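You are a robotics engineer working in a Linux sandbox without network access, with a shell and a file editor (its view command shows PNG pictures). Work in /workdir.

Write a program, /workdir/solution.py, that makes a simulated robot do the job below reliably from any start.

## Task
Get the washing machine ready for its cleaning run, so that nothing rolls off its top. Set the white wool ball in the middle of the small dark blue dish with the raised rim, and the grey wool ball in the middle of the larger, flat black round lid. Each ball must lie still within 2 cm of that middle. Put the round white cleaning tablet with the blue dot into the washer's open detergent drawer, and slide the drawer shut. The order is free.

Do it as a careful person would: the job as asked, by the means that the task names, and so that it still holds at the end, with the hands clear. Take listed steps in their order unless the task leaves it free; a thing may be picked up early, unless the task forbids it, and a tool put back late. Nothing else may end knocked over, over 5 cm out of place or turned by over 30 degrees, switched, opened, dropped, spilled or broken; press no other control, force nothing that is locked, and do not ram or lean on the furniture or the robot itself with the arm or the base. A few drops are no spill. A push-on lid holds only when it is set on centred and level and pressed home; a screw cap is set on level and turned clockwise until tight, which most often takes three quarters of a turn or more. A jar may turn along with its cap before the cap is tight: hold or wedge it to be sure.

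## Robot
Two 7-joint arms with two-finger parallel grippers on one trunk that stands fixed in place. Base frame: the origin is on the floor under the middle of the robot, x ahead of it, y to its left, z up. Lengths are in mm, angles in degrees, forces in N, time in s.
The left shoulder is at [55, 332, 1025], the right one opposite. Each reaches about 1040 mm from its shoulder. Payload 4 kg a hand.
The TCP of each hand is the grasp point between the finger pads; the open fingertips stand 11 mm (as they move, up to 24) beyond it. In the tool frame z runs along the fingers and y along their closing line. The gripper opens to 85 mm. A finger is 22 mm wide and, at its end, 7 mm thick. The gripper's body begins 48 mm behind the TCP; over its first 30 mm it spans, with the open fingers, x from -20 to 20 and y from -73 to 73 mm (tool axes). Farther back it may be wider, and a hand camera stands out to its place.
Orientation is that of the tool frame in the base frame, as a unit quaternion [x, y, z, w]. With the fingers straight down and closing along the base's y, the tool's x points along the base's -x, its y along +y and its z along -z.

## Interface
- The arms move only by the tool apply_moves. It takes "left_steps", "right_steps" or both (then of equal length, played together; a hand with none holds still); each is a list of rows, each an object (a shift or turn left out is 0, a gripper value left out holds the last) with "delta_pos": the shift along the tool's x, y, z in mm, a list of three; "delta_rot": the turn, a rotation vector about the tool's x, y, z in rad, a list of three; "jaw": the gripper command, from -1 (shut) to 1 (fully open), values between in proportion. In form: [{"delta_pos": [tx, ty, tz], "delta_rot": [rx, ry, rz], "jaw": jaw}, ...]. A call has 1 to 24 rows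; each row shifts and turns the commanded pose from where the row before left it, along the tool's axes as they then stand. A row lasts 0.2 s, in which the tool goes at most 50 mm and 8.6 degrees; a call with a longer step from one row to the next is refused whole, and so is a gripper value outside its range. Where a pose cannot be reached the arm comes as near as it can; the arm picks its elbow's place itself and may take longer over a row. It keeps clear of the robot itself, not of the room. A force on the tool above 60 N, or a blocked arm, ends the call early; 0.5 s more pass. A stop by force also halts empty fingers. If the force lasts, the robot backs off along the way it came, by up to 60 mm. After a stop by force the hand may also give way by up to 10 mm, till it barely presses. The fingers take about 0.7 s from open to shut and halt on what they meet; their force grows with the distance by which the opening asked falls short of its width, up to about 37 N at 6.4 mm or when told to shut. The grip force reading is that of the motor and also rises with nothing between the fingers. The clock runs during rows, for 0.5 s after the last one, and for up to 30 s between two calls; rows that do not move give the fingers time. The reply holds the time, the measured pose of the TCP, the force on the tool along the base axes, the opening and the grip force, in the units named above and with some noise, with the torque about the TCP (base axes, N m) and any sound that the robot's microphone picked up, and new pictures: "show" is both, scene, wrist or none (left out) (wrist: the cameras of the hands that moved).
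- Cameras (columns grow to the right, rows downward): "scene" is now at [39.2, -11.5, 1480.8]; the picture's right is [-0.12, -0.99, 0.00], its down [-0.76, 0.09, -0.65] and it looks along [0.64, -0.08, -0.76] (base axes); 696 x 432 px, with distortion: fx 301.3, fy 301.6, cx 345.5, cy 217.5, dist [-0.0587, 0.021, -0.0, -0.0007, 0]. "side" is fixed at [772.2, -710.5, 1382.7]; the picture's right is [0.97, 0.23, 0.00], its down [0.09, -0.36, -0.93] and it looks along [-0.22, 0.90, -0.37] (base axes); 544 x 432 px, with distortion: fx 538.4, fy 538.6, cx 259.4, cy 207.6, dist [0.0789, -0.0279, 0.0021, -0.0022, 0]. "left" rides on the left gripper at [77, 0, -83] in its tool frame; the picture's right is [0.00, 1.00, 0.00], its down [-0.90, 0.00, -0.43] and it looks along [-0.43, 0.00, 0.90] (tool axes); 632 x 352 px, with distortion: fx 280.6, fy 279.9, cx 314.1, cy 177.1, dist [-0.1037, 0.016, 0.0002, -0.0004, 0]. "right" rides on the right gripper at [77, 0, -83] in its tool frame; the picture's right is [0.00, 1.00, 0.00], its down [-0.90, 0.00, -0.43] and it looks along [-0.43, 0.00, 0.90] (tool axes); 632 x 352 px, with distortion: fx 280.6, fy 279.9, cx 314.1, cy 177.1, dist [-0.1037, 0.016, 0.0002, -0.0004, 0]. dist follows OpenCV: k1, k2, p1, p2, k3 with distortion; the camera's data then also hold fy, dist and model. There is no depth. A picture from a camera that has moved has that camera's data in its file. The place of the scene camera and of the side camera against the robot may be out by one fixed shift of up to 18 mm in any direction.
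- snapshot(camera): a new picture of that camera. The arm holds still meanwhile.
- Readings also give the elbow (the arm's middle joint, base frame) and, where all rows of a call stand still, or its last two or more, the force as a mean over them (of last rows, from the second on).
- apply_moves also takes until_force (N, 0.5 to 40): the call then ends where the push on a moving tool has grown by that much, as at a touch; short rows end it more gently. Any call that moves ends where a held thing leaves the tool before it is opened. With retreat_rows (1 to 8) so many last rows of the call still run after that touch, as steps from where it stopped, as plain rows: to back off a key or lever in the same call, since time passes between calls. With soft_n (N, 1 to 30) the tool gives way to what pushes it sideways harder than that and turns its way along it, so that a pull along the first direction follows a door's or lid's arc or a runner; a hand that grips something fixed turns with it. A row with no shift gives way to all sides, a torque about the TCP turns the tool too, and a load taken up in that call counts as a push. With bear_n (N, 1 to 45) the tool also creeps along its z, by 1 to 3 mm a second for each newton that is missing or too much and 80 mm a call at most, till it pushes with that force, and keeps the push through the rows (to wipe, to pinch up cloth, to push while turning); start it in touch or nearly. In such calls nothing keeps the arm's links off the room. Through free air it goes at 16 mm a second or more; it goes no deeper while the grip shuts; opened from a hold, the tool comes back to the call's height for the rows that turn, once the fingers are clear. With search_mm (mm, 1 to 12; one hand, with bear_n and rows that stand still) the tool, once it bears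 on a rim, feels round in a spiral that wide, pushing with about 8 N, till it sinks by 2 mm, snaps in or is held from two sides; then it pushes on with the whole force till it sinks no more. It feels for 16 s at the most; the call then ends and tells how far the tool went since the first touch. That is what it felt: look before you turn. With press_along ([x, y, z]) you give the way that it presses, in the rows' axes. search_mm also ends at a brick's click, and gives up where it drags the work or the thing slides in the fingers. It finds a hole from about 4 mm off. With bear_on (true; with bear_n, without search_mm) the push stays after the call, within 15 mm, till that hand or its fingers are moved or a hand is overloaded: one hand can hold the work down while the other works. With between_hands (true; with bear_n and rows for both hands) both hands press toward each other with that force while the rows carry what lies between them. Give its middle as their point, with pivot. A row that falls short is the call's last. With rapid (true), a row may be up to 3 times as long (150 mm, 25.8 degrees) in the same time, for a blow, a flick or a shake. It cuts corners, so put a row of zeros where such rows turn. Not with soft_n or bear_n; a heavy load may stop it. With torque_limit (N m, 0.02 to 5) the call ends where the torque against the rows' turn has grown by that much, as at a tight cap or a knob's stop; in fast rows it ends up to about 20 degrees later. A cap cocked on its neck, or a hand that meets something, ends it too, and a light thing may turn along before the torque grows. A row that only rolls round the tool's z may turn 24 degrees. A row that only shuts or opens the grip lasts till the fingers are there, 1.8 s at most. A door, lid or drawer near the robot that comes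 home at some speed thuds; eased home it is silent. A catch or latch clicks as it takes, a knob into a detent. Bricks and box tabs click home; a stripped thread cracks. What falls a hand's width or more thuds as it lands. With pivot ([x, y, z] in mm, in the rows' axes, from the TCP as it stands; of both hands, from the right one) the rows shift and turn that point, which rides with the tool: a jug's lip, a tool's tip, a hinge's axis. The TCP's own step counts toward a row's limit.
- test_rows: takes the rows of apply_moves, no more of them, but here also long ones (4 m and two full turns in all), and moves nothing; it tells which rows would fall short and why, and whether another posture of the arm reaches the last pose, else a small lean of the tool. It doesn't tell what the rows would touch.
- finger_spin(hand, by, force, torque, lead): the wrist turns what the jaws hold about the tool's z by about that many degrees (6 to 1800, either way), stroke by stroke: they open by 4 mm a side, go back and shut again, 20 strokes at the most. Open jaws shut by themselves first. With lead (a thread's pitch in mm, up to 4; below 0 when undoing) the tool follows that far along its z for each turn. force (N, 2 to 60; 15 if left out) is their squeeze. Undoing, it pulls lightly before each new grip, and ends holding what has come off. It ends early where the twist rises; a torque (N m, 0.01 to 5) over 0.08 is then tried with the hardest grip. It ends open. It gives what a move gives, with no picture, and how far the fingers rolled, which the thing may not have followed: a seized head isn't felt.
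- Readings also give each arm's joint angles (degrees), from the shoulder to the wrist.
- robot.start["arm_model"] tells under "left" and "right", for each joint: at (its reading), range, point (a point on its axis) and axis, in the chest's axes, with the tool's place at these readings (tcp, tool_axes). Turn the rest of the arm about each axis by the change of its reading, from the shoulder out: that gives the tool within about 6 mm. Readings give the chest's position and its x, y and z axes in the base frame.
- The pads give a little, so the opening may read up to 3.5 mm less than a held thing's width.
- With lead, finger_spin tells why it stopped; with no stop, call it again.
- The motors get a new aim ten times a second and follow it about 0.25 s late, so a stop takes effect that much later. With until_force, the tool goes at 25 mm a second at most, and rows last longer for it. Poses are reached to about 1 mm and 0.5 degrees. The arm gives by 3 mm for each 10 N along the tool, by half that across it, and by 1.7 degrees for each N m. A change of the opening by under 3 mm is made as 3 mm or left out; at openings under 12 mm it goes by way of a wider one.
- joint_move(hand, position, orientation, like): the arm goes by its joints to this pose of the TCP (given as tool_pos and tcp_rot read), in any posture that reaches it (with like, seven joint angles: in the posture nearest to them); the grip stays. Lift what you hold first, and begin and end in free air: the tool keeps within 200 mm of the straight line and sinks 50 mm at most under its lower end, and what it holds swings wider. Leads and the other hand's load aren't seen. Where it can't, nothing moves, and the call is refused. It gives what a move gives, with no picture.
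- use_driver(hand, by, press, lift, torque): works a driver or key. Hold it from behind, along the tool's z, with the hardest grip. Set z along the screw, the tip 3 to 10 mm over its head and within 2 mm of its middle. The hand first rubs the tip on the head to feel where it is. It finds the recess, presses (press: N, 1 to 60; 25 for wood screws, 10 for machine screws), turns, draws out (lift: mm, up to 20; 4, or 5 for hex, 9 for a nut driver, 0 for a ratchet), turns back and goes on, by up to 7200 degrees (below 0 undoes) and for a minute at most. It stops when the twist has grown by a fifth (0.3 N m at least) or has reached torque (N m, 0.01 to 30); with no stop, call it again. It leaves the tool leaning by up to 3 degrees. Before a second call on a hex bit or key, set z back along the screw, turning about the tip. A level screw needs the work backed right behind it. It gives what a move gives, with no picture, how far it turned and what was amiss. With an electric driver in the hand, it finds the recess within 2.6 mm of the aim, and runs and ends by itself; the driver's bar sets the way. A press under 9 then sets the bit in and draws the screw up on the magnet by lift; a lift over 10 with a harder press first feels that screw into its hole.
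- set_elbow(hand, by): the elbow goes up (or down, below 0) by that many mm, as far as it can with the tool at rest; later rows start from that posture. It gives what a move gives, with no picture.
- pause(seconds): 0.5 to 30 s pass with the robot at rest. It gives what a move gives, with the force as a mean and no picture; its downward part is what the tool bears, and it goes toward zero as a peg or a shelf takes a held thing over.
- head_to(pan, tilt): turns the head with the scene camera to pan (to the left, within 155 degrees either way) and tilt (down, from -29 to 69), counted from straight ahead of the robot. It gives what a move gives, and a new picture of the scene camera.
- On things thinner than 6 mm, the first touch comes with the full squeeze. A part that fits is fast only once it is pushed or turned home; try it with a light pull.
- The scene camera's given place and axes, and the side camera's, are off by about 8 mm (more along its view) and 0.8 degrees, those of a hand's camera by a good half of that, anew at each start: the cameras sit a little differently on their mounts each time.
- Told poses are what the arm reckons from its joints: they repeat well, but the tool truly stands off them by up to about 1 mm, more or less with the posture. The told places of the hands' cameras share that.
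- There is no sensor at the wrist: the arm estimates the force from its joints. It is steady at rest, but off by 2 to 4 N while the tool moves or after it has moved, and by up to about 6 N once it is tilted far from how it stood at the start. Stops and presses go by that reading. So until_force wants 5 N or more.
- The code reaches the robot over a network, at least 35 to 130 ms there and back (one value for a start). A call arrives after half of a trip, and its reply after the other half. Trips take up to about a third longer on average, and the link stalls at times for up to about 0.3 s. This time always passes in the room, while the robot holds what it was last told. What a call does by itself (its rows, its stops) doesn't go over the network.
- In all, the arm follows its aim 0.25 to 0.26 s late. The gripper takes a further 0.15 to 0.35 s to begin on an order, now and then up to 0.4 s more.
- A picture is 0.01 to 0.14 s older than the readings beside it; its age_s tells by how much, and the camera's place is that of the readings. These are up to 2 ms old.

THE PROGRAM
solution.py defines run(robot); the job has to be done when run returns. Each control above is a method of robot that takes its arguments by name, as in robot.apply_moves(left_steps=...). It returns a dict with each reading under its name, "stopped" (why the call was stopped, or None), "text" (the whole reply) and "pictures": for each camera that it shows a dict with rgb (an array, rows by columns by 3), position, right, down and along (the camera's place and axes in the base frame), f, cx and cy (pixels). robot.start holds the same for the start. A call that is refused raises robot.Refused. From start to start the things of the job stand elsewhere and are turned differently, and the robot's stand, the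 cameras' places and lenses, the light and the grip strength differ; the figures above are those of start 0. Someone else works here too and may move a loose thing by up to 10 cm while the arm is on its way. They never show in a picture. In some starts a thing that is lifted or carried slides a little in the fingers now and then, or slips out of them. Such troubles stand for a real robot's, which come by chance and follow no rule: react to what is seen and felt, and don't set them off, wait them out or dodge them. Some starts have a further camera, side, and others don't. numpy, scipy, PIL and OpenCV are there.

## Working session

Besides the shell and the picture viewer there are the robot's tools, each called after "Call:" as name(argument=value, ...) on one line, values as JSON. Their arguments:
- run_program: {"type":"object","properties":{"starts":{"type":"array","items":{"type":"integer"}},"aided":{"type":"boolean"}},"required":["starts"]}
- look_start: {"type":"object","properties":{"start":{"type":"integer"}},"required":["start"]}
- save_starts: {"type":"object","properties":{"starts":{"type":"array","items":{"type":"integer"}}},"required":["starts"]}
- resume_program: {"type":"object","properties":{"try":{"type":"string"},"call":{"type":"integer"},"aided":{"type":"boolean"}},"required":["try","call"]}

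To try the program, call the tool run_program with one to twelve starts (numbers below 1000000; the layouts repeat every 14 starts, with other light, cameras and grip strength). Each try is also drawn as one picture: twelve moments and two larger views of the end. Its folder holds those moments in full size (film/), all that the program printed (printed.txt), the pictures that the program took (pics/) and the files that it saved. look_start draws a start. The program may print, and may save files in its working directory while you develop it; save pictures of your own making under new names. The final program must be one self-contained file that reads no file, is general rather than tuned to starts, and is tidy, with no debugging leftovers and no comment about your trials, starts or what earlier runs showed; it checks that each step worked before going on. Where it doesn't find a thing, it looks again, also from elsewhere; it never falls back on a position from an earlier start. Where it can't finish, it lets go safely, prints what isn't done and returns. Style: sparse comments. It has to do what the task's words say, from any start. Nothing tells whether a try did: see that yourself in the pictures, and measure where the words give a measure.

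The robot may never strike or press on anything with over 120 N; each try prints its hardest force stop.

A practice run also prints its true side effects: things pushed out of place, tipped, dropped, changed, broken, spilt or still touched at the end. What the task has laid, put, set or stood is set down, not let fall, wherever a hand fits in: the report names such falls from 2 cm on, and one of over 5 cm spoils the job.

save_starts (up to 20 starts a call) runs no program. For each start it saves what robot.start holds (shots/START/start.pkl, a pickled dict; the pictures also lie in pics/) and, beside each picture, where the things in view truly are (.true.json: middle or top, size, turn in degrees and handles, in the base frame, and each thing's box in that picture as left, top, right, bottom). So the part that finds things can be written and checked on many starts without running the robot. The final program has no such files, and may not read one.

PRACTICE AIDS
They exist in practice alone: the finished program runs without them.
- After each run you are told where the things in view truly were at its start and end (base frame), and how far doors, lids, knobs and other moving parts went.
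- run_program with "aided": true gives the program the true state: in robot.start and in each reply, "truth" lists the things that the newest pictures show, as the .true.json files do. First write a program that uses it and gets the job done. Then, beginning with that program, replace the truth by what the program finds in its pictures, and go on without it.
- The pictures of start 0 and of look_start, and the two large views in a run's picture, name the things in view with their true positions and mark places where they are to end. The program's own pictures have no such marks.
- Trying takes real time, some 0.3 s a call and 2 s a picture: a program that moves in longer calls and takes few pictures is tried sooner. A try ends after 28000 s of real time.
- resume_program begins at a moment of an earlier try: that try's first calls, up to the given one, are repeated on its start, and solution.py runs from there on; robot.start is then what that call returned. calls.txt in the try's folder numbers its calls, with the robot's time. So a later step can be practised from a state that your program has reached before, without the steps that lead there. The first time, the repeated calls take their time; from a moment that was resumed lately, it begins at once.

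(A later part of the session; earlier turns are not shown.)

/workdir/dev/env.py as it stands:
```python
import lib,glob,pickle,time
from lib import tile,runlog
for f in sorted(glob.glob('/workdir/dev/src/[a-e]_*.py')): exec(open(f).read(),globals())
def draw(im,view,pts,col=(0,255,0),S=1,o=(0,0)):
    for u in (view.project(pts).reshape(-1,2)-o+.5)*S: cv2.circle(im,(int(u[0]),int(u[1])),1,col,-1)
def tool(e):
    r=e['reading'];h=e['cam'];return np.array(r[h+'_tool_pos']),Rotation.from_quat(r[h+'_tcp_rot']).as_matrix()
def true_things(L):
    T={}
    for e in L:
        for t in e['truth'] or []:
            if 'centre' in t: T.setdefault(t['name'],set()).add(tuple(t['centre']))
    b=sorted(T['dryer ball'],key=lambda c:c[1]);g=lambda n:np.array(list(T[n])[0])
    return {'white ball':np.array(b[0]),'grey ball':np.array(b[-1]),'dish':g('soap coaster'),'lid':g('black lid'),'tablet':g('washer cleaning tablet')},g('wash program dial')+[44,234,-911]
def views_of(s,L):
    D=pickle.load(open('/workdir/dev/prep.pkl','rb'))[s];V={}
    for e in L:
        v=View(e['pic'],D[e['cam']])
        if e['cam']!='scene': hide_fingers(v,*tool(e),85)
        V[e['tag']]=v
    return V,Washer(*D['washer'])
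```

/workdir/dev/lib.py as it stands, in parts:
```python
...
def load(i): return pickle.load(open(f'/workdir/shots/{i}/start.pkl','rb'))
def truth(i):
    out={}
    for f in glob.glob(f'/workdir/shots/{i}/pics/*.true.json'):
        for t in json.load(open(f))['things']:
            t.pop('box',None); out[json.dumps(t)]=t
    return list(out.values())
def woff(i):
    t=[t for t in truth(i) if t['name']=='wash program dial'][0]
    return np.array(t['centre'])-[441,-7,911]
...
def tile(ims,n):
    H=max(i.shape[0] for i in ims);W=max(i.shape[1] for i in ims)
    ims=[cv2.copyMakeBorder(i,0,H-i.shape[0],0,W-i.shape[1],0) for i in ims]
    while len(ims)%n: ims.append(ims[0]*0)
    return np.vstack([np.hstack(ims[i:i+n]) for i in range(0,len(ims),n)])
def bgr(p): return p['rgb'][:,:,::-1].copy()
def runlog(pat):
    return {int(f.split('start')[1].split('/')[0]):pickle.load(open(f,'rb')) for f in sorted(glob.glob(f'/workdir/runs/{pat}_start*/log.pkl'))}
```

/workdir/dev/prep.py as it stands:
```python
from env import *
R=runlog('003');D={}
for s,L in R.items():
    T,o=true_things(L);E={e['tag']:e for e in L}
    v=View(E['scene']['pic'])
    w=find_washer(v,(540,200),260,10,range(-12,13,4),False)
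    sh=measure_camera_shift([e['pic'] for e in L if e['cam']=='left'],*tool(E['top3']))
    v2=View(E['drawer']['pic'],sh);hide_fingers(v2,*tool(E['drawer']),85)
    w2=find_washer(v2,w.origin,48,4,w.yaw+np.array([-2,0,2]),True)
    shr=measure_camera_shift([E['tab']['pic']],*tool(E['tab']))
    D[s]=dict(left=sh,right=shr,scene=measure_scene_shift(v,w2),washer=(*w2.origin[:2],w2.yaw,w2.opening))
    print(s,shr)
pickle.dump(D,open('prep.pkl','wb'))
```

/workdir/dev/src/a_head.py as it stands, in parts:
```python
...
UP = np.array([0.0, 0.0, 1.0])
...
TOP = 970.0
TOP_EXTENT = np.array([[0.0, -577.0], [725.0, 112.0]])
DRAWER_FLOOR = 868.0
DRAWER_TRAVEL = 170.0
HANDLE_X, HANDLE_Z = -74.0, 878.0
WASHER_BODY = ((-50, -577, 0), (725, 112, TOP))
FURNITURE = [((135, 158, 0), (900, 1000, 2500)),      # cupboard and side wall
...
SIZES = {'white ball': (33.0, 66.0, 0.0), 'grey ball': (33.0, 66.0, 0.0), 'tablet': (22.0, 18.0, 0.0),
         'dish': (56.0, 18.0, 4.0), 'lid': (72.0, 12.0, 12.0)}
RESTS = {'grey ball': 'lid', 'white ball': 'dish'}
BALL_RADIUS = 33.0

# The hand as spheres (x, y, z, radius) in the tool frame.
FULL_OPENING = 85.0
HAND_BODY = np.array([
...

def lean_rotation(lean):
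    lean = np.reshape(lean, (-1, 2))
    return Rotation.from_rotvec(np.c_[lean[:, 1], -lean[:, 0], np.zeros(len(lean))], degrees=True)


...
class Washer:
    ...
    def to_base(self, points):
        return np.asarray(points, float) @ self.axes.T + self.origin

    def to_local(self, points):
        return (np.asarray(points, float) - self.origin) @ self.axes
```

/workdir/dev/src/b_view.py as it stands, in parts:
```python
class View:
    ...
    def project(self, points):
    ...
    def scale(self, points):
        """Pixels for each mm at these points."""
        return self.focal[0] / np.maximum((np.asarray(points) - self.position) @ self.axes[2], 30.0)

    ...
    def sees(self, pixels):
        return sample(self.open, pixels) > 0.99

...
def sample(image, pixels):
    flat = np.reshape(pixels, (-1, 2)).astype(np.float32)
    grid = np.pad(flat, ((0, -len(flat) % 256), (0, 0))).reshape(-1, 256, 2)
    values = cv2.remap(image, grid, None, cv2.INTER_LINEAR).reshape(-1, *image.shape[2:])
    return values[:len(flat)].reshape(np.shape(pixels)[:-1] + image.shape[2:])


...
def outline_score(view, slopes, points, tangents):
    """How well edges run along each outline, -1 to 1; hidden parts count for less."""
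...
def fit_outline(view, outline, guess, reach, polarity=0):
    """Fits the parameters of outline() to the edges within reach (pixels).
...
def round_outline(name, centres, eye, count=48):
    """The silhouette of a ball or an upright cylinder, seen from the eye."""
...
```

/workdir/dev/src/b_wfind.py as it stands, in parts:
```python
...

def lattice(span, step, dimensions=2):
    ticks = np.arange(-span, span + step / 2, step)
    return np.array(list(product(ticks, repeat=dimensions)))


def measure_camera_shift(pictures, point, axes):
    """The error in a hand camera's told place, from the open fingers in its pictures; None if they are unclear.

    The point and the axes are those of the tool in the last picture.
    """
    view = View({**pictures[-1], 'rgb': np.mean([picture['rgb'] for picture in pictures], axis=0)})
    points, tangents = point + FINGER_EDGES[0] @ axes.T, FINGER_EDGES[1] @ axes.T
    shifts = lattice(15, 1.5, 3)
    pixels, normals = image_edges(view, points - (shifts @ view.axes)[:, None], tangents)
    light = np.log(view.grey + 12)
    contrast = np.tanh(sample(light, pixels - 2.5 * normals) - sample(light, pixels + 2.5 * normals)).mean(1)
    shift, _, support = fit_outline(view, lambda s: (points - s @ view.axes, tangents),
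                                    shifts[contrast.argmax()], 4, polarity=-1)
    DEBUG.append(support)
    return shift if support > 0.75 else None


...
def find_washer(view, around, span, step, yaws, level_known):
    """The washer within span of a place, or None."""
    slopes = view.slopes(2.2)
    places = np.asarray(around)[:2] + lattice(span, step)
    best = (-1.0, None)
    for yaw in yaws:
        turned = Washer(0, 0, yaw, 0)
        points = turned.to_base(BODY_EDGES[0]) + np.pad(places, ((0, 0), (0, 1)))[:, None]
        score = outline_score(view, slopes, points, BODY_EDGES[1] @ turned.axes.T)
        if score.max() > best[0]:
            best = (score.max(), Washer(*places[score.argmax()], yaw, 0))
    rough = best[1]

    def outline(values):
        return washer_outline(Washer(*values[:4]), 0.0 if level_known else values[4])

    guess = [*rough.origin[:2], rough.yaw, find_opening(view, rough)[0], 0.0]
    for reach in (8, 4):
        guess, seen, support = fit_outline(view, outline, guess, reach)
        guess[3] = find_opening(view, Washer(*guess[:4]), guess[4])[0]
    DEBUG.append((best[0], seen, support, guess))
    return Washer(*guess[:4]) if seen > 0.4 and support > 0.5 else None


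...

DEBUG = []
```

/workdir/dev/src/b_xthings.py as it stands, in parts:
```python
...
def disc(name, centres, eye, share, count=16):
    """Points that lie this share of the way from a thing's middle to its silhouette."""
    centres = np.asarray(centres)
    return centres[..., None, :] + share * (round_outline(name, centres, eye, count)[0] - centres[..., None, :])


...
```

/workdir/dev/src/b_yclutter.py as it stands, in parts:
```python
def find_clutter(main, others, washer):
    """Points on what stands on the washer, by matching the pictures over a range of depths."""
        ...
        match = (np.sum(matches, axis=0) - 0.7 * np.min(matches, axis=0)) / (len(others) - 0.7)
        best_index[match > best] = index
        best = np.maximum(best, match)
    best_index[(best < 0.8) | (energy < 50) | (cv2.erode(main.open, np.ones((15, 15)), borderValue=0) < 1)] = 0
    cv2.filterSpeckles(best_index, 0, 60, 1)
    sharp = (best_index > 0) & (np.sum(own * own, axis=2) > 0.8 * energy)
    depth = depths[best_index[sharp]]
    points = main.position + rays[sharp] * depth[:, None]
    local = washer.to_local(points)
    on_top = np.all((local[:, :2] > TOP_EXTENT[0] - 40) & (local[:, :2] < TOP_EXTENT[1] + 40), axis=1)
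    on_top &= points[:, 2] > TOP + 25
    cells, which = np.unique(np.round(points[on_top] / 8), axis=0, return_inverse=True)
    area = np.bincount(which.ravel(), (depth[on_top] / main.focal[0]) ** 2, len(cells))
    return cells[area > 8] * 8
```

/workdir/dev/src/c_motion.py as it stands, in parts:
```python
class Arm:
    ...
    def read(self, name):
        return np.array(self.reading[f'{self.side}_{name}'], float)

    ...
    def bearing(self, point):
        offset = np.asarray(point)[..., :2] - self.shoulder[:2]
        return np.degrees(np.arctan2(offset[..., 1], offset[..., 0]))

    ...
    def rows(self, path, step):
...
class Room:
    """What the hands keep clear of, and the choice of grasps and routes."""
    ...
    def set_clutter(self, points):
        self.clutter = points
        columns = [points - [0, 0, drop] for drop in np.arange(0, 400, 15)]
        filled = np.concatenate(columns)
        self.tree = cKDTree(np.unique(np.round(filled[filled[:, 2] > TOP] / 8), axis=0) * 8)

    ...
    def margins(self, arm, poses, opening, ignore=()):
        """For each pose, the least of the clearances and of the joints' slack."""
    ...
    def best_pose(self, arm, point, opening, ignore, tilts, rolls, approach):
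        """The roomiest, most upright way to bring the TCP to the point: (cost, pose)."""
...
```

View /workdir/dev/m0.png

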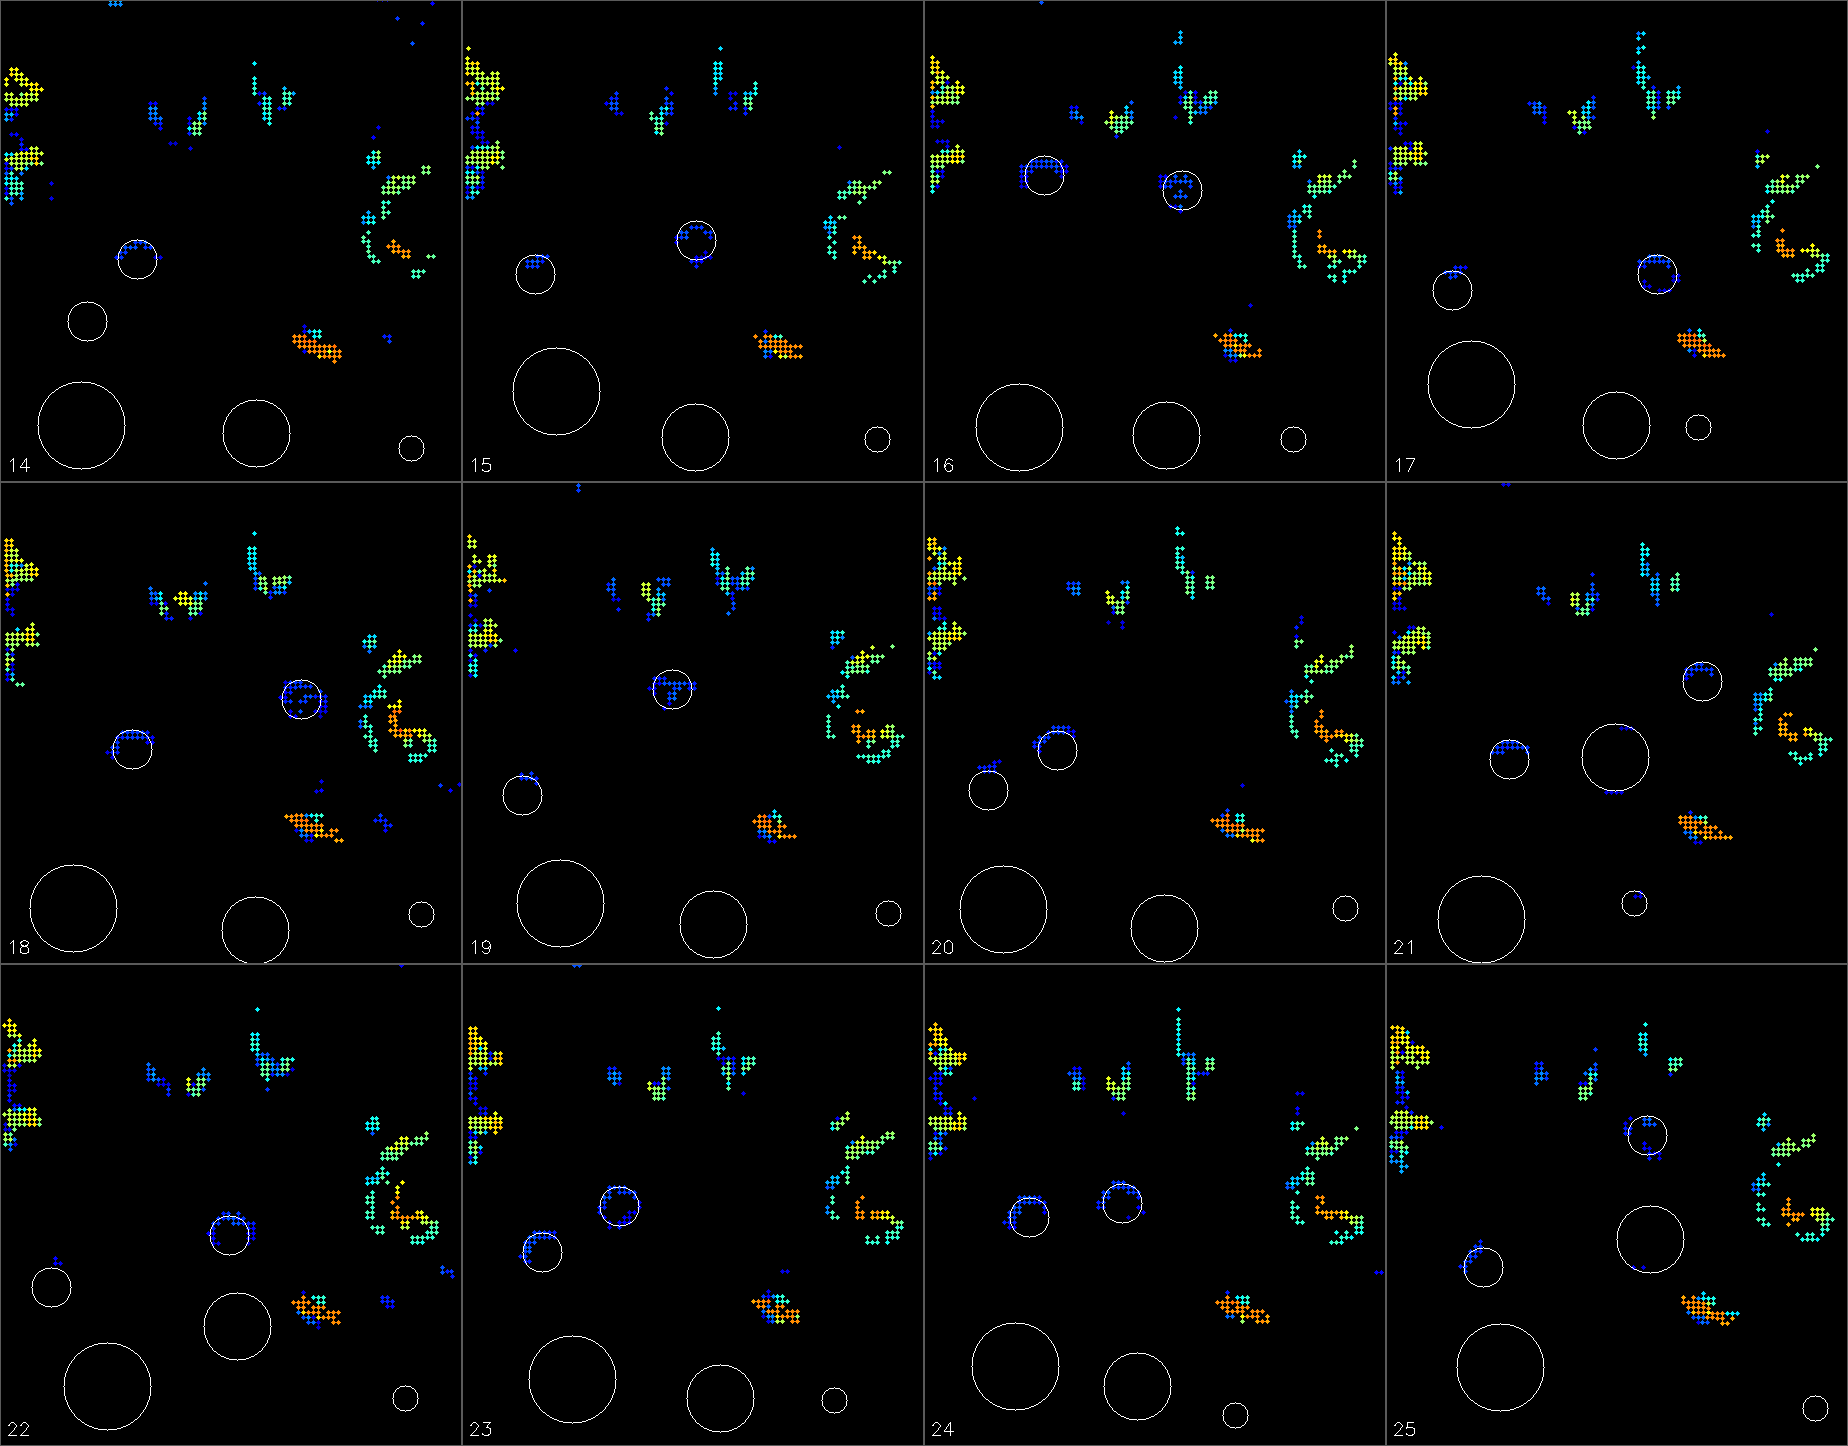

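```bash
cd /workdir/dev; cat > t15.py <<'EOF'
from env import *
R=runlog('003');ims=[]
for s in (14,20):
    L=R[s];T,o=true_things(L);V,w=views_of(s,L);E={e['tag']:e for e in L}
    K=['top0','top1','top2','top3']
    for m in K[1::2]+K[:1]:
        Q=find_clutter(V[m],[V[k] for k in K if k!=m],w)
        im=lib.bgr(E[m]['pic'])
        col=cv2.applyColorMap(np.clip((Q[:,2]-970)/300*255,0,255).astype(np.uint8)[:,None],cv2.COLORMAP_JET)[:,0]
        for u,c in zip(V[m].project(Q),col): cv2.circle(im,(int(u[0]),int(u[1])),1,c.tolist(),-1)
        ims.append(im)
cv2.imwrite('m0.png',tile(ims,3))
EOF
python t15.py
```

```text
(no output)
```

View /workdir/dev/m0.png

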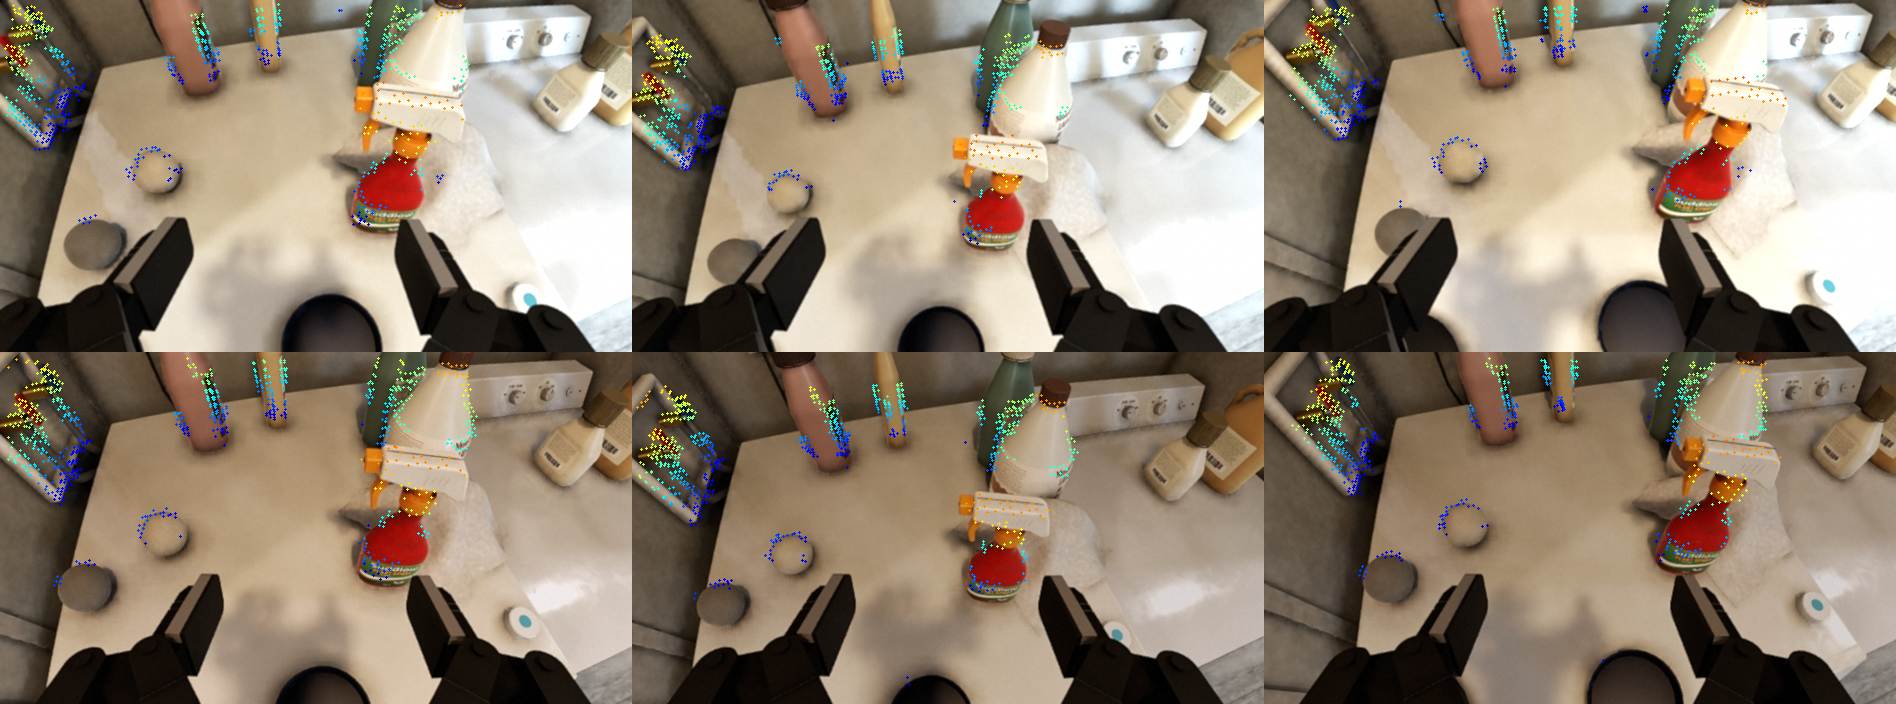

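```bash
cd /workdir/dev; cat > t5.py <<'EOF'
from env import *
import types
R=runlog('003');L=R[20];T,o=true_things(L);V,w=views_of(20,L)
K=['top0','top1','top2','top3']
C=np.vstack([find_clutter(V[m],[V[k] for k in K if k!=m],w) for m in ('top1','top2')])
for b in T.values(): C=C[np.linalg.norm(C[:,:2]-b[:2],axis=1)>62]
C=C-[o[0],o[1],0];np.save('cloud_local.npy',C)
print(len(C))
for i in range(14):
    s=lib.load(i); rob=types.SimpleNamespace(start=s); off=lib.woff(i)
    arms=[Arm(rob,h) for h in('left','right')]
    room=Room(Washer(485+off[0],227+off[1],0,125)); room.set_clutter(C+room.washer.origin)
    T=lib.truth(i); balls=sorted([t['centre'] for t in T if t['name']=='dryer ball'],key=lambda c:c[1])
    g=lambda n:np.array([t['centre'] for t in T if t['name']==n][0])
    for n,c in (('white ball',balls[0]),('grey ball',balls[1]),('dish',g('soap coaster')),('lid',g('black lid'))): room.things[n]=np.array(c)
    print(i,off[:2],{n:c[:2].round().tolist() for n,c in room.things.items()})
    for n,r in RESTS.items():
        for a in arms:
            if n=='grey ball' and a.side=='right': continue
            t=time.time()
            c,p=room.best_pose(a,room.things[n],85,[n],range(0,81,5),(0,-20,20),90)
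            dst=np.r_[room.things[r][:2],TOP+SIZES[r][2]+33]
            c2,p2=room.best_pose(a,dst,85,[n,r],range(0,76,5),(0,),90)
            f=lambda c,p,ig:'inf' if c==np.inf else f'cost {c:.0f} tilt {np.hypot(*p[3:5]):.0f} sw {np.degrees(np.arctan2(p[4],p[3]))-a.bearing(p):.0f} yaw {p[5]:.0f} m {room.margins(a,p[None],85,ig)[0]:.0f}'
            print('   ',n,a.side,f(c,p,[n]),'|',f(c2,p2,[n,r]))
        room.things[n]=dst
print(time.time()-t)
EOF
python t5.py
```

```text
1400
0 [0. 0.] {'white ball': [829.0, 166.0], 'grey ball': [729.0, 246.0], 'dish': [548.0, -26.0], 'lid': [562.0, 257.0]}
    grey ball left cost 6 tilt 15 sw 0 yaw -7 m 63 | cost 0 tilt 0 sw 8 yaw -8 m 70
    white ball left cost 12 tilt 30 sw 0 yaw -12 m 54 | cost 2 tilt 5 sw -0 yaw -36 m 64
    white ball right cost 24 tilt 55 sw -15 yaw 18 m 40 | cost 0 tilt 0 sw -32 yaw 32 m 87
1 [ 50. -50.] {'white ball': [907.0, -40.0], 'grey ball': [851.0, 219.0], 'dish': [589.0, -39.0], 'lid': [663.0, 185.0]}
    grey ball left cost 13 tilt 30 sw 0 yaw -8 m 38 | cost 3 tilt 5 sw 0 yaw -14 m 67
    white ball left cost 24 tilt 55 sw -10 yaw -34 m 37 | cost 4 tilt 10 sw 0 yaw -35 m 74
    white ball right cost 25 tilt 55 sw -25 yaw -6 m 39 | cost 2 tilt 5 sw 0 yaw 29 m 85
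2 [0. 0.] {'white ball': [937.0, -27.0], 'grey ball': [961.0, 195.0], 'dish': [542.0, -2.0], 'lid': [555.0, 235.0]}
    grey ball left cost 24 tilt 55 sw 15 yaw 6 m 39 | cost 0 tilt 0 sw 11 yaw -11 m 91
    white ball left cost 48 tilt 60 sw -15 yaw -37 m 27 | cost 0 tilt 0 sw 35 yaw -35 m 71
    white ball right cost 47 tilt 60 sw -25 yaw -6 m 24 | cost 0 tilt 0 sw -34 yaw 34 m 79
3 [  0. -50.] {'white ball': [803.0, -101.0], 'grey ball': [779.0, 229.0], 'dish': [560.0, -34.0], 'lid': [626.0, 199.0]}
    grey ball left cost 9 tilt 20 sw 10 yaw 2 m 33 | cost 0 tilt 0 sw 13 yaw -13 m 63
    white ball left cost 25 tilt 50 sw -30 yaw -80 m 36 | cost 2 tilt 5 sw 0 yaw -36 m 72
    white ball right inf | cost 0 tilt 0 sw -31 yaw 31 m 81
4 [  0. -50.] {'white ball': [892.0, -153.0], 'grey ball': [813.0, 120.0], 'dish': [520.0, -77.0], 'lid': [557.0, 217.0]}
    grey ball left cost 12 tilt 30 sw 0 yaw -16 m 58 | cost 0 tilt 0 sw 13 yaw -13 m 63
    white ball left cost 62 tilt 60 sw -5 yaw -35 m 23 | cost 2 tilt 5 sw 0 yaw -41 m 76
    white ball right cost 51 tilt 55 sw -40 yaw -8 m 18 | cost 0 tilt 0 sw -29 yaw 29 m 116
5 [ 50. -50.] {'white ball': [959.0, -5.0], 'grey ball': [790.0, 238.0], 'dish': [578.0, -68.0], 'lid': [615.0, 178.0]}
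    grey ball left cost 12 tilt 25 sw 20 yaw 13 m 30 | cost 0 tilt 0 sw 15 yaw -15 m 82
    white ball left cost 54 tilt 60 sw 10 yaw -10 m 22 | cost 4 tilt 10 sw 0 yaw -38 m 66
    white ball right cost 57 tilt 60 sw -10 yaw 10 m 25 | cost 0 tilt 0 sw -27 yaw 27 m 81
6 [50.  0.] {'white ball': [867.0, 171.0], 'grey ball': [802.0, 282.0], 'dish': [579.0, -1.0], 'lid': [610.0, 259.0]}
    grey ball left cost 11 tilt 25 sw 10 yaw 6 m 32 | cost 0 tilt 0 sw 7 yaw -7 m 70
    white ball left cost 14 tilt 35 sw 0 yaw -11 m 46 | cost 2 tilt 5 sw 0 yaw -33 m 75
    white ball right cost 46 tilt 60 sw -15 yaw 17 m 24 | cost 2 tilt 5 sw 0 yaw 32 m 76
7 [  0. -50.] {'white ball': [924.0, -170.0], 'grey ball': [797.0, 141.0], 'dish': [800.0, -30.0], 'lid': [539.0, 185.0]}
    grey ball left cost 10 tilt 25 sw 0 yaw -14 m 50 | cost 0 tilt 0 sw 17 yaw -17 m 98
    white ball left inf | cost 14 tilt 35 sw -0 yaw -26 m 44
    white ball right cost 41 tilt 65 sw -40 yaw -10 m 23 | cost 18 tilt 35 sw -25 yaw -3 m 44
8 [ 50. -50.] {'white ball': [861.0, -34.0], 'grey ball': [778.0, 254.0], 'dish': [713.0, -45.0], 'lid': [618.0, 165.0]}
    grey ball left cost 14 tilt 25 sw 40 yaw 34 m 31 | cost 0 tilt 0 sw 16 yaw -16 m 77
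    white ball left cost 18 tilt 45 sw 0 yaw -24 m 42 | cost 10 tilt 25 sw 0 yaw -30 m 45
    white ball right cost 21 tilt 45 sw -25 yaw -5 m 41 | cost 9 tilt 20 sw -10 yaw 14 m 32
9 [0. 0.] {'white ball': [858.0, 135.0], 'grey ball': [783.0, 259.0], 'dish': [547.0, -28.0], 'lid': [578.0, 212.0]}
    grey ball left cost 8 tilt 20 sw 0 yaw -6 m 50 | cost 0 tilt 0 sw 13 yaw -13 m 104
    white ball left cost 14 tilt 35 sw -0 yaw -14 m 47 | cost 2 tilt 5 sw 0 yaw -36 m 64
    white ball right cost 24 tilt 55 sw -10 yaw 20 m 38 | cost 0 tilt 0 sw -32 yaw 32 m 88
10 [  50. -100.] {'white ball': [911.0, -30.0], 'grey ball': [889.0, 120.0], 'dish': [616.0, -55.0], 'lid': [648.0, 142.0]}
    grey ball left cost 17 tilt 40 sw 0 yaw -14 m 40 | cost 2 tilt 5 sw 0 yaw -18 m 69
    white ball left cost 24 tilt 55 sw -10 yaw -33 m 38 | cost 6 tilt 15 sw 0 yaw -35 m 72
    white ball right cost 20 tilt 50 sw 0 yaw 19 m 38 | cost 2 tilt 5 sw 0 yaw 26 m 71
11 [  0. -50.] {'white ball': [974.0, -77.0], 'grey ball': [759.0, 187.0], 'dish': [806.0, -83.0], 'lid': [597.0, 158.0]}
    grey ball left cost 8 tilt 20 sw 0 yaw -12 m 67 | cost 0 tilt 0 sw 18 yaw -18 m 93
    white ball left inf | cost 21 tilt 45 sw -25 yaw -54 m 34
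    white ball right cost 68 tilt 65 sw -25 yaw -30 m 19 | cost 82 tilt 60 sw -40 yaw -22 m 9
12 [  0. -50.] {'white ball': [789.0, -34.0], 'grey ball': [808.0, 113.0], 'dish': [539.0, -66.0], 'lid': [597.0, 216.0]}
    grey ball left cost 12 tilt 30 sw 0 yaw -16 m 60 | cost 0 tilt 0 sw 12 yaw -12 m 47
    white ball left cost 14 tilt 35 sw 0 yaw -27 m 45 | cost 2 tilt 5 sw 0 yaw -40 m 69
    white ball right cost 17 tilt 35 sw -30 yaw -8 m 37 | cost 0 tilt 0 sw -29 yaw 29 m 108
13 [0. 0.] {'white ball': [799.0, -30.0], 'grey ball': [776.0, 188.0], 'dish': [528.0, -3.0], 'lid': [575.0, 166.0]}
    grey ball left cost 8 tilt 20 sw 0 yaw -11 m 52 | cost 0 tilt 0 sw 18 yaw -18 m 107
    white ball left cost 19 tilt 40 sw -25 yaw -51 m 31 | cost 0 tilt 0 sw 35 yaw -35 m 84
    white ball right cost 80 tilt 65 sw -40 yaw 2 m 10 | cost 0 tilt 0 sw -35 yaw 35 m 90
0.20844173431396484
```

```bash
cd /workdir/dev; cat > t16.py <<'EOF'
from env import *
R=runlog('003');rows={}
for s,L in R.items():
    T,o=true_things(L);V,w=views_of(s,L)
    for k,v in V.items():
        for n,c in T.items():
            if n=='tablet': continue
            r,h,_=SIZES[n]
            if v.sees(v.project(round_outline(n,c,v.position)[0])).mean()<.7: continue
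            def ol(x):
                p,t=round_outline(n,np.r_[x[:2],c[2]],v.position)
                q=np.r_[x[:2],c[2]];return q+(p-q)*(1+x[2]/r),t
            x,seen,sup=fit_outline(v,ol,[c[0],c[1],0],max(3,5*v.scale(c)))
            y,seen2,sup2=fit_outline(v,lambda x:round_outline(n,np.r_[x,c[2]],v.position),c[:2],max(3,5*v.scale(c)))
            ins=np.concatenate([disc(n,c,v.position,f) for f in (.25,.5,.7)])
            px=v.project(ins);px=px[v.sees(px)];col=sample(v.rgb,px).mean(0)
            g=c[:2]+lattice(150,15);g=np.c_[g,np.full(len(g),TOP)];lo=w.to_local(g)[:,:2]
            g=g[np.all((lo>TOP_EXTENT[0])&(lo<TOP_EXTENT[1]),1)];px=v.project(g);px=px[v.sees(px)]
            ref=np.percentile(sample(v.rgb,px),65,axis=0)
            ch=np.log((col+12)/(ref+12))
            rows.setdefault((n,k if k in('scene','drawer','tab') else 'top'),[]).append([*(y-c[:2]),x[2],sup,sup2,col.mean()/ref.mean(),np.ptp(ch)])
np.set_printoptions(suppress=True,linewidth=200)
for k,r in sorted(rows.items()):
    r=np.array(r);print(k,len(r),'med',np.median(r,0).round(2),'min',r.min(0).round(2),'max',r.max(0).round(2))
EOF
python t16.py
```

```text
('dish', 'drawer') 9 med [ 2.58 -0.49 -1.28  0.85  0.64  0.08  0.28] min [-3.68 -5.67 -1.59  0.79  0.61  0.07  0.21] max [ 4.6   2.52 -0.23  0.94  0.83  0.1   0.35]
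('dish', 'scene') 12 med [ 2.79 -1.4  -1.54  1.    0.95  0.05  0.34] min [-3.87 -5.36 -1.98  0.98  0.83  0.03  0.25] max [10.5   8.67 -0.9   1.    1.    0.07  0.39]
('dish', 'top') 12 med [ 4.3  -0.2  -1.35  1.    0.73  0.04  0.39] min [-2.14 -2.   -2.61  0.92  0.38  0.04  0.32] max [ 6.79  1.75 -0.8   1.    0.92  0.07  0.41]
('grey ball', 'scene') 12 med [0.23 0.83 3.01 0.8  0.7  0.48 0.04] min [-12.22  -4.39   1.04   0.65   0.65   0.43   0.01] max [6.63 9.3  4.14 0.96 0.92 0.59 0.08]
('grey ball', 'top') 28 med [-1.02  0.5   0.14  0.86  0.88  0.52  0.02] min [-6.28 -3.62 -0.36  0.67  0.42  0.46  0.01] max [6.69 3.77 2.99 0.97 0.97 0.59 0.1 ]
('lid', 'drawer') 6 med [ 1.86 -1.03 -2.71  0.88  0.68  0.07  0.1 ] min [ 1.34 -1.81 -3.03  0.73  0.49  0.06  0.03] max [ 6.21  1.33 -1.53  0.94  0.73  0.08  0.23]
('lid', 'scene') 12 med [ 1.22  0.49 -3.27  1.    0.58  0.05  0.08] min [-4.62 -3.24 -4.01  0.96  0.5   0.04  0.05] max [ 4.57  8.4  -2.36  1.    0.69  0.07  0.21]
('white ball', 'scene') 12 med [-13.1    0.3    0.87   0.84   0.73   0.92   0.06] min [-19.41  -5.3   -3.93   0.67   0.65   0.8    0.01] max [5.13 7.27 4.64 0.92 0.9  1.11 0.13]
('white ball', 'top') 47 med [1.2  0.47 0.03 0.9  0.9  0.97 0.06] min [-7.84 -1.54 -3.21  0.69  0.46  0.86  0.01] max [9.02 4.12 4.08 0.97 0.97 1.2  0.13]
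```

```bash
cd /workdir/dev; python - <<'EOF'
import re
p='src/a_head.py';s=open(p).read()
s=s.replace("'dish': (56.0, 18.0, 4.0), 'lid': (72.0, 12.0, 12.0)}","'dish': (55.0, 18.0, 4.0), 'lid': (69.5, 12.0, 12.0)}")
s=s.replace("BALL_RADIUS = 33.0\n","""BALL_RADIUS = 33.0
# Brightness against the washer's top.
SHADES = {'white ball': (0.68, 1.7), 'grey ball': (0.22, 0.68), 'tablet': (0.4, 1.7), 'dish': (0, 0.35), 'lid': (0, 0.35)}
""")
s=s.replace("HANDLE_X, HANDLE_Z = -74.0, 878.0","PANEL_BACK = 4.5\nHANDLE_FRONT, HANDLE_HEIGHT = -81.0, 877.0")
s=s.replace("TOP_EXTENT = np.array([[0.0, -577.0], [725.0, 112.0]])","TOP_EXTENT = np.array([[0.0, -577.0], [725.0, 117.0]])").replace("(725, 112, TOP)","(725, 117, TOP)")
s=s.rstrip('\n')+'''

    def covers(self, points, beyond=0.0):
        local = self.to_local(points)[..., :2]
        return np.all((local > TOP_EXTENT[0] - beyond) & (local < TOP_EXTENT[1] + beyond), axis=-1)


'''
s=s.replace('''def lean_rotation(lean):''','''def lattice(span, step, dimensions=2):
    ticks = np.arange(-span, span + step / 2, step)
    return np.array(list(product(ticks, repeat=dimensions)))


def patch(centre, span, step):
    """A level square of points."""
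    return centre + np.pad(lattice(span, step), ((0, 0), (0, 1)))


def lean_rotation(lean):''')
open(p,'w').write(s)
p='src/b_wfind.py';s=open(p).read()
s=s.replace('''def lattice(span, step, dimensions=2):
    ticks = np.arange(-span, span + step / 2, step)
    return np.array(list(product(ticks, repeat=dimensions)))


''','')
s=s.replace("    DEBUG.append(support)\n","").replace("    DEBUG.append((best[0], seen, support, guess))\n","").replace("DEBUG = []\n\n\n","")
s=s.replace("    places = np.asarray(around)[:2] + lattice(span, step)\n","    places = patch(around, span, step)\n")
s=s.replace("np.pad(places, ((0, 0), (0, 1)))[:, None]","places[:, None]").replace("Washer(*places[score.argmax()], yaw, 0)","Washer(*places[score.argmax(), :2], yaw, 0)")
open(p,'w').write(s)
p='src/b_yclutter.py';s=open(p).read()
s=s.replace('''    local = washer.to_local(points)
    on_top = np.all((local[:, :2] > TOP_EXTENT[0] - 40) & (local[:, :2] < TOP_EXTENT[1] + 40), axis=1)
    on_top &= points[:, 2] > TOP + 25
''','''    on_top = washer.covers(points, 40) & (points[:, 2] > TOP + 25)
''')
open(p,'w').write(s)
EOF
cat > src/b_xthings.py <<'EOF'
def resting_centres(name, places, things):
    """Where the middle of a thing is when it lies on the top at these places."""
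    places = np.atleast_2d(places)[:, :2]
    level = np.full(len(places), TOP + SIZES[name][1] / 2)
    if name not in RESTS.values():
        for rest in set(RESTS.values()) & set(things):
            level += SIZES[rest][2] * (np.linalg.norm(places - things[rest][:2], axis=1) < SIZES[rest][0])
    return np.c_[places, level]


def disc(name, centres, eye, share, count=16):
    """Points that lie this share of the way from a thing's middle to its silhouette."""
    middles = np.asarray(centres)[..., None, :]
    return middles + share * (round_outline(name, centres, eye, count)[0] - middles)


def blueness(view):
    red, green, blue = np.moveaxis(np.log(view.rgb + 12), 2, 0)
    return np.minimum(green, blue) - red


def dot_likeness(view, centres):
    angles = np.linspace(0, 2 * np.pi, 10, endpoint=False)
    ring = np.c_[np.cos(angles), np.sin(angles), np.zeros(10)]
    dot, rim = (view.project(centres[:, None] + 9 * UP + radius * ring) for radius in (4, 15))
    blue = blueness(view)
    around = np.sort(np.where(view.sees(rim), sample(blue, rim), np.inf), axis=1)[:, -2]
    plausible = view.sees(dot).all(1) & (sample(view.grey, rim).mean(1) > sample(view.grey, dot).mean(1))
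    return np.tanh(2.5 * np.maximum(sample(blue, dot).mean(1) - around, 0)) * plausible


def likeness(view, name, centres):
    """How much the picture looks like the thing at each of these places, 0 to 1."""
    if name == 'tablet':
        return dot_likeness(view, centres)
    if name in RESTS:
        slopes = view.slopes(np.clip(np.median(view.scale(centres)) * BALL_RADIUS / 14, 1, 3))
        return np.maximum(outline_score(view, slopes, *round_outline(name, centres, view.position, 32)), 0)
    light = np.log(view.grey + 12)
    inner, outer = (view.project(disc(name, centres, view.position, share, 24)) for share in (0.88, 1.12))
    seen = view.sees(inner) & view.sees(outer)
    step = np.tanh(np.maximum(sample(light, outer) - sample(light, inner), 0)) * seen
    return step.sum(-1) / np.sqrt(np.maximum(seen.sum(-1), 1) * seen.shape[-1])


def has_shade(view, name, centre, washer):
    """Whether the brightness there, and for a ball the hue, is that of the thing."""
    ground = patch(np.r_[centre[:2], TOP], 160, 12)
    face = np.concatenate([disc(name, centre, view.position, share) for share in (0.25, 0.5, 0.7)])
    own, top = (sample(view.rgb, pixels)[view.sees(pixels)]
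                for pixels in map(view.project, (face, ground[washer.covers(ground, 60)])))
    if min(len(own), len(top)) < 8:
        return False
    own = np.median(own, axis=0)
    top = np.percentile(top[top.mean(1) >= 0.5 * np.percentile(top.mean(1), 85)], 55, axis=0)
    low, high = SHADES[name]
    tinted = name in RESTS and np.ptp(np.log((own + 12) / (top + 12))) > 0.22
    NOTES.append(('shade', name, own.mean() / top.mean(), np.ptp(np.log((own + 12) / (top + 12)))))
    return low <= own.mean() / top.mean() < high and not tinted


def pinpoint(view, name, centre, leeway):
    """The thing's middle as one picture has it, within the leeway of a place; None if it is not there."""
    near = patch(centre, leeway, 2.0)
    centre = near[likeness(view, name, near).argmax()]
    if name == 'tablet':
        if dot_likeness(view, centre[None])[0] < 0.4:
            return None
        points = patch(centre, 13, 1.0)
        blue = sample(blueness(view), view.project(points + 9 * UP))
        return points[blue > (np.median(blue) + blue.max()) / 2].mean(0)
    place, seen, support = fit_outline(view, lambda xy: round_outline(name, np.r_[xy, centre[2]], view.position),
                                       centre[:2], max(3, 4 * view.scale(centre)))
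    NOTES.append(('fit', name, place, seen, support))
    return np.r_[place, centre[2]] if seen > 0.33 and support > 0.55 else None


def find_thing(name, views, centres, washer):
    """The thing's middle, if it lies near one of the centres; of several pictures two have to agree."""
    scores = np.sort([likeness(view, name, centres) for view in views], axis=0)
    scores = scores[-(3 if name in RESTS and len(views) > 2 else 1):].mean(0)
    for _ in range(6):
        best = scores.argmax()
        if scores[best] < 0.3:
            break
        NOTES.append(('try', name, centres[best], scores[best]))
        sightings = []
        for view in views:
            centre = pinpoint(view, name, centres[best], 6 if len(views) == 1 else 14)
            if centre is not None and has_shade(view, name, centre, washer):
                sightings.append((view.scale(centre) ** 2, centre))
        if len(sightings) >= (2 if name in RESTS and len(views) > 2 else 1):
            weights, places = zip(*sightings)
            return np.average(places, axis=0, weights=weights)
        scores[np.linalg.norm(centres - centres[best], axis=1) < SIZES[name][0] * 0.7] = 0
    return None


NOTES = []


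EOF
sed -i 's/find_washer(v,(540,200),/find_washer(v,(540,200,0),/' prep.py; python prep.py >/dev/null
cat > t13.py <<'EOF'
from env import *
R=runlog('003')
for s,L in R.items():
    T,o=true_things(L);V,w=views_of(s,L);t=time.time()
    P=patch(w.to_base((360,-230,0)),370,5);P=P[w.covers(P)];things={};line=''
    for n in ('dish','lid','tablet','grey ball','white ball'):
        NOTES.clear()
        c=find_thing(n,list(V.values()),resting_centres(n,P,things),w)
        if c is not None: things[n]=c
        line+=' %s %s t%d'%(n,None if c is None else (c-T[n])[:2].round().tolist(),sum(x[0]=='try' for x in NOTES))
    print(s,line,round(time.time()-t,1))
EOF
python t13.py
```

```text
14  dish [3.0, -1.0] t1 lid [2.0, -1.0] t1 tablet [-0.0, -1.0] t1 grey ball [4.0, 0.0] t2 white ball [5.0, -0.0] t1 3.4
15  dish [-1.0, -1.0] t1 lid [-2.0, -1.0] t1 tablet [1.0, 0.0] t1 grey ball [-4.0, -1.0] t2 white ball [-4.0, -0.0] t1 3.3
16  dish [-1.0, 1.0] t1 lid [-2.0, 1.0] t1 tablet [-0.0, -1.0] t1 grey ball [-4.0, 1.0] t1 white ball [-4.0, 2.0] t3 3.4
17  dish [1.0, 0.0] t1 lid [-0.0, -0.0] t1 tablet [0.0, -1.0] t1 grey ball [2.0, -1.0] t2 white ball [8.0, 7.0] t1 3.2
18  dish [-1.0, -4.0] t1 lid [-2.0, -3.0] t1 tablet [-1.0, -0.0] t1 grey ball [-1.0, -2.0] t2 white ball [-3.0, -1.0] t1 3.3
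19  dish [-2.0, 1.0] t1 lid [-2.0, -1.0] t1 tablet [0.0, -0.0] t1 grey ball [1.0, -2.0] t3 white ball [-9.0, -6.0] t1 3.4
20  dish [6.0, -0.0] t1 lid [3.0, -1.0] t1 tablet [-0.0, 0.0] t1 grey ball [6.0, 1.0] t2 white ball [8.0, 1.0] t1 3.3
21  dish [-2.0, -0.0] t1 lid [-5.0, -0.0] t1 tablet [-2.0, 0.0] t1 grey ball [-6.0, -2.0] t1 white ball [-6.0, 1.0] t2 3.2
22  dish [5.0, -0.0] t1 lid [2.0, -1.0] t1 tablet [-1.0, 0.0] t1 grey ball [5.0, -2.0] t4 white ball [5.0, -1.0] t1 3.5
23  dish [4.0, -0.0] t1 lid [2.0, 0.0] t1 tablet [-1.0, 0.0] t1 grey ball [4.0, 3.0] t1 white ball [5.0, 2.0] t2 3.1
24  dish [2.0, 1.0] t1 lid [-3.0, 2.0] t1 tablet [0.0, 1.0] t1 grey ball [1.0, 1.0] t1 white ball [3.0, 3.0] t2 3.3
25  dish [6.0, 2.0] t1 lid [2.0, 3.0] t1 tablet [-1.0, 1.0] t1 grey ball [2.0, 3.0] t1 white ball [-9.0, -4.0] t3 3.3
```

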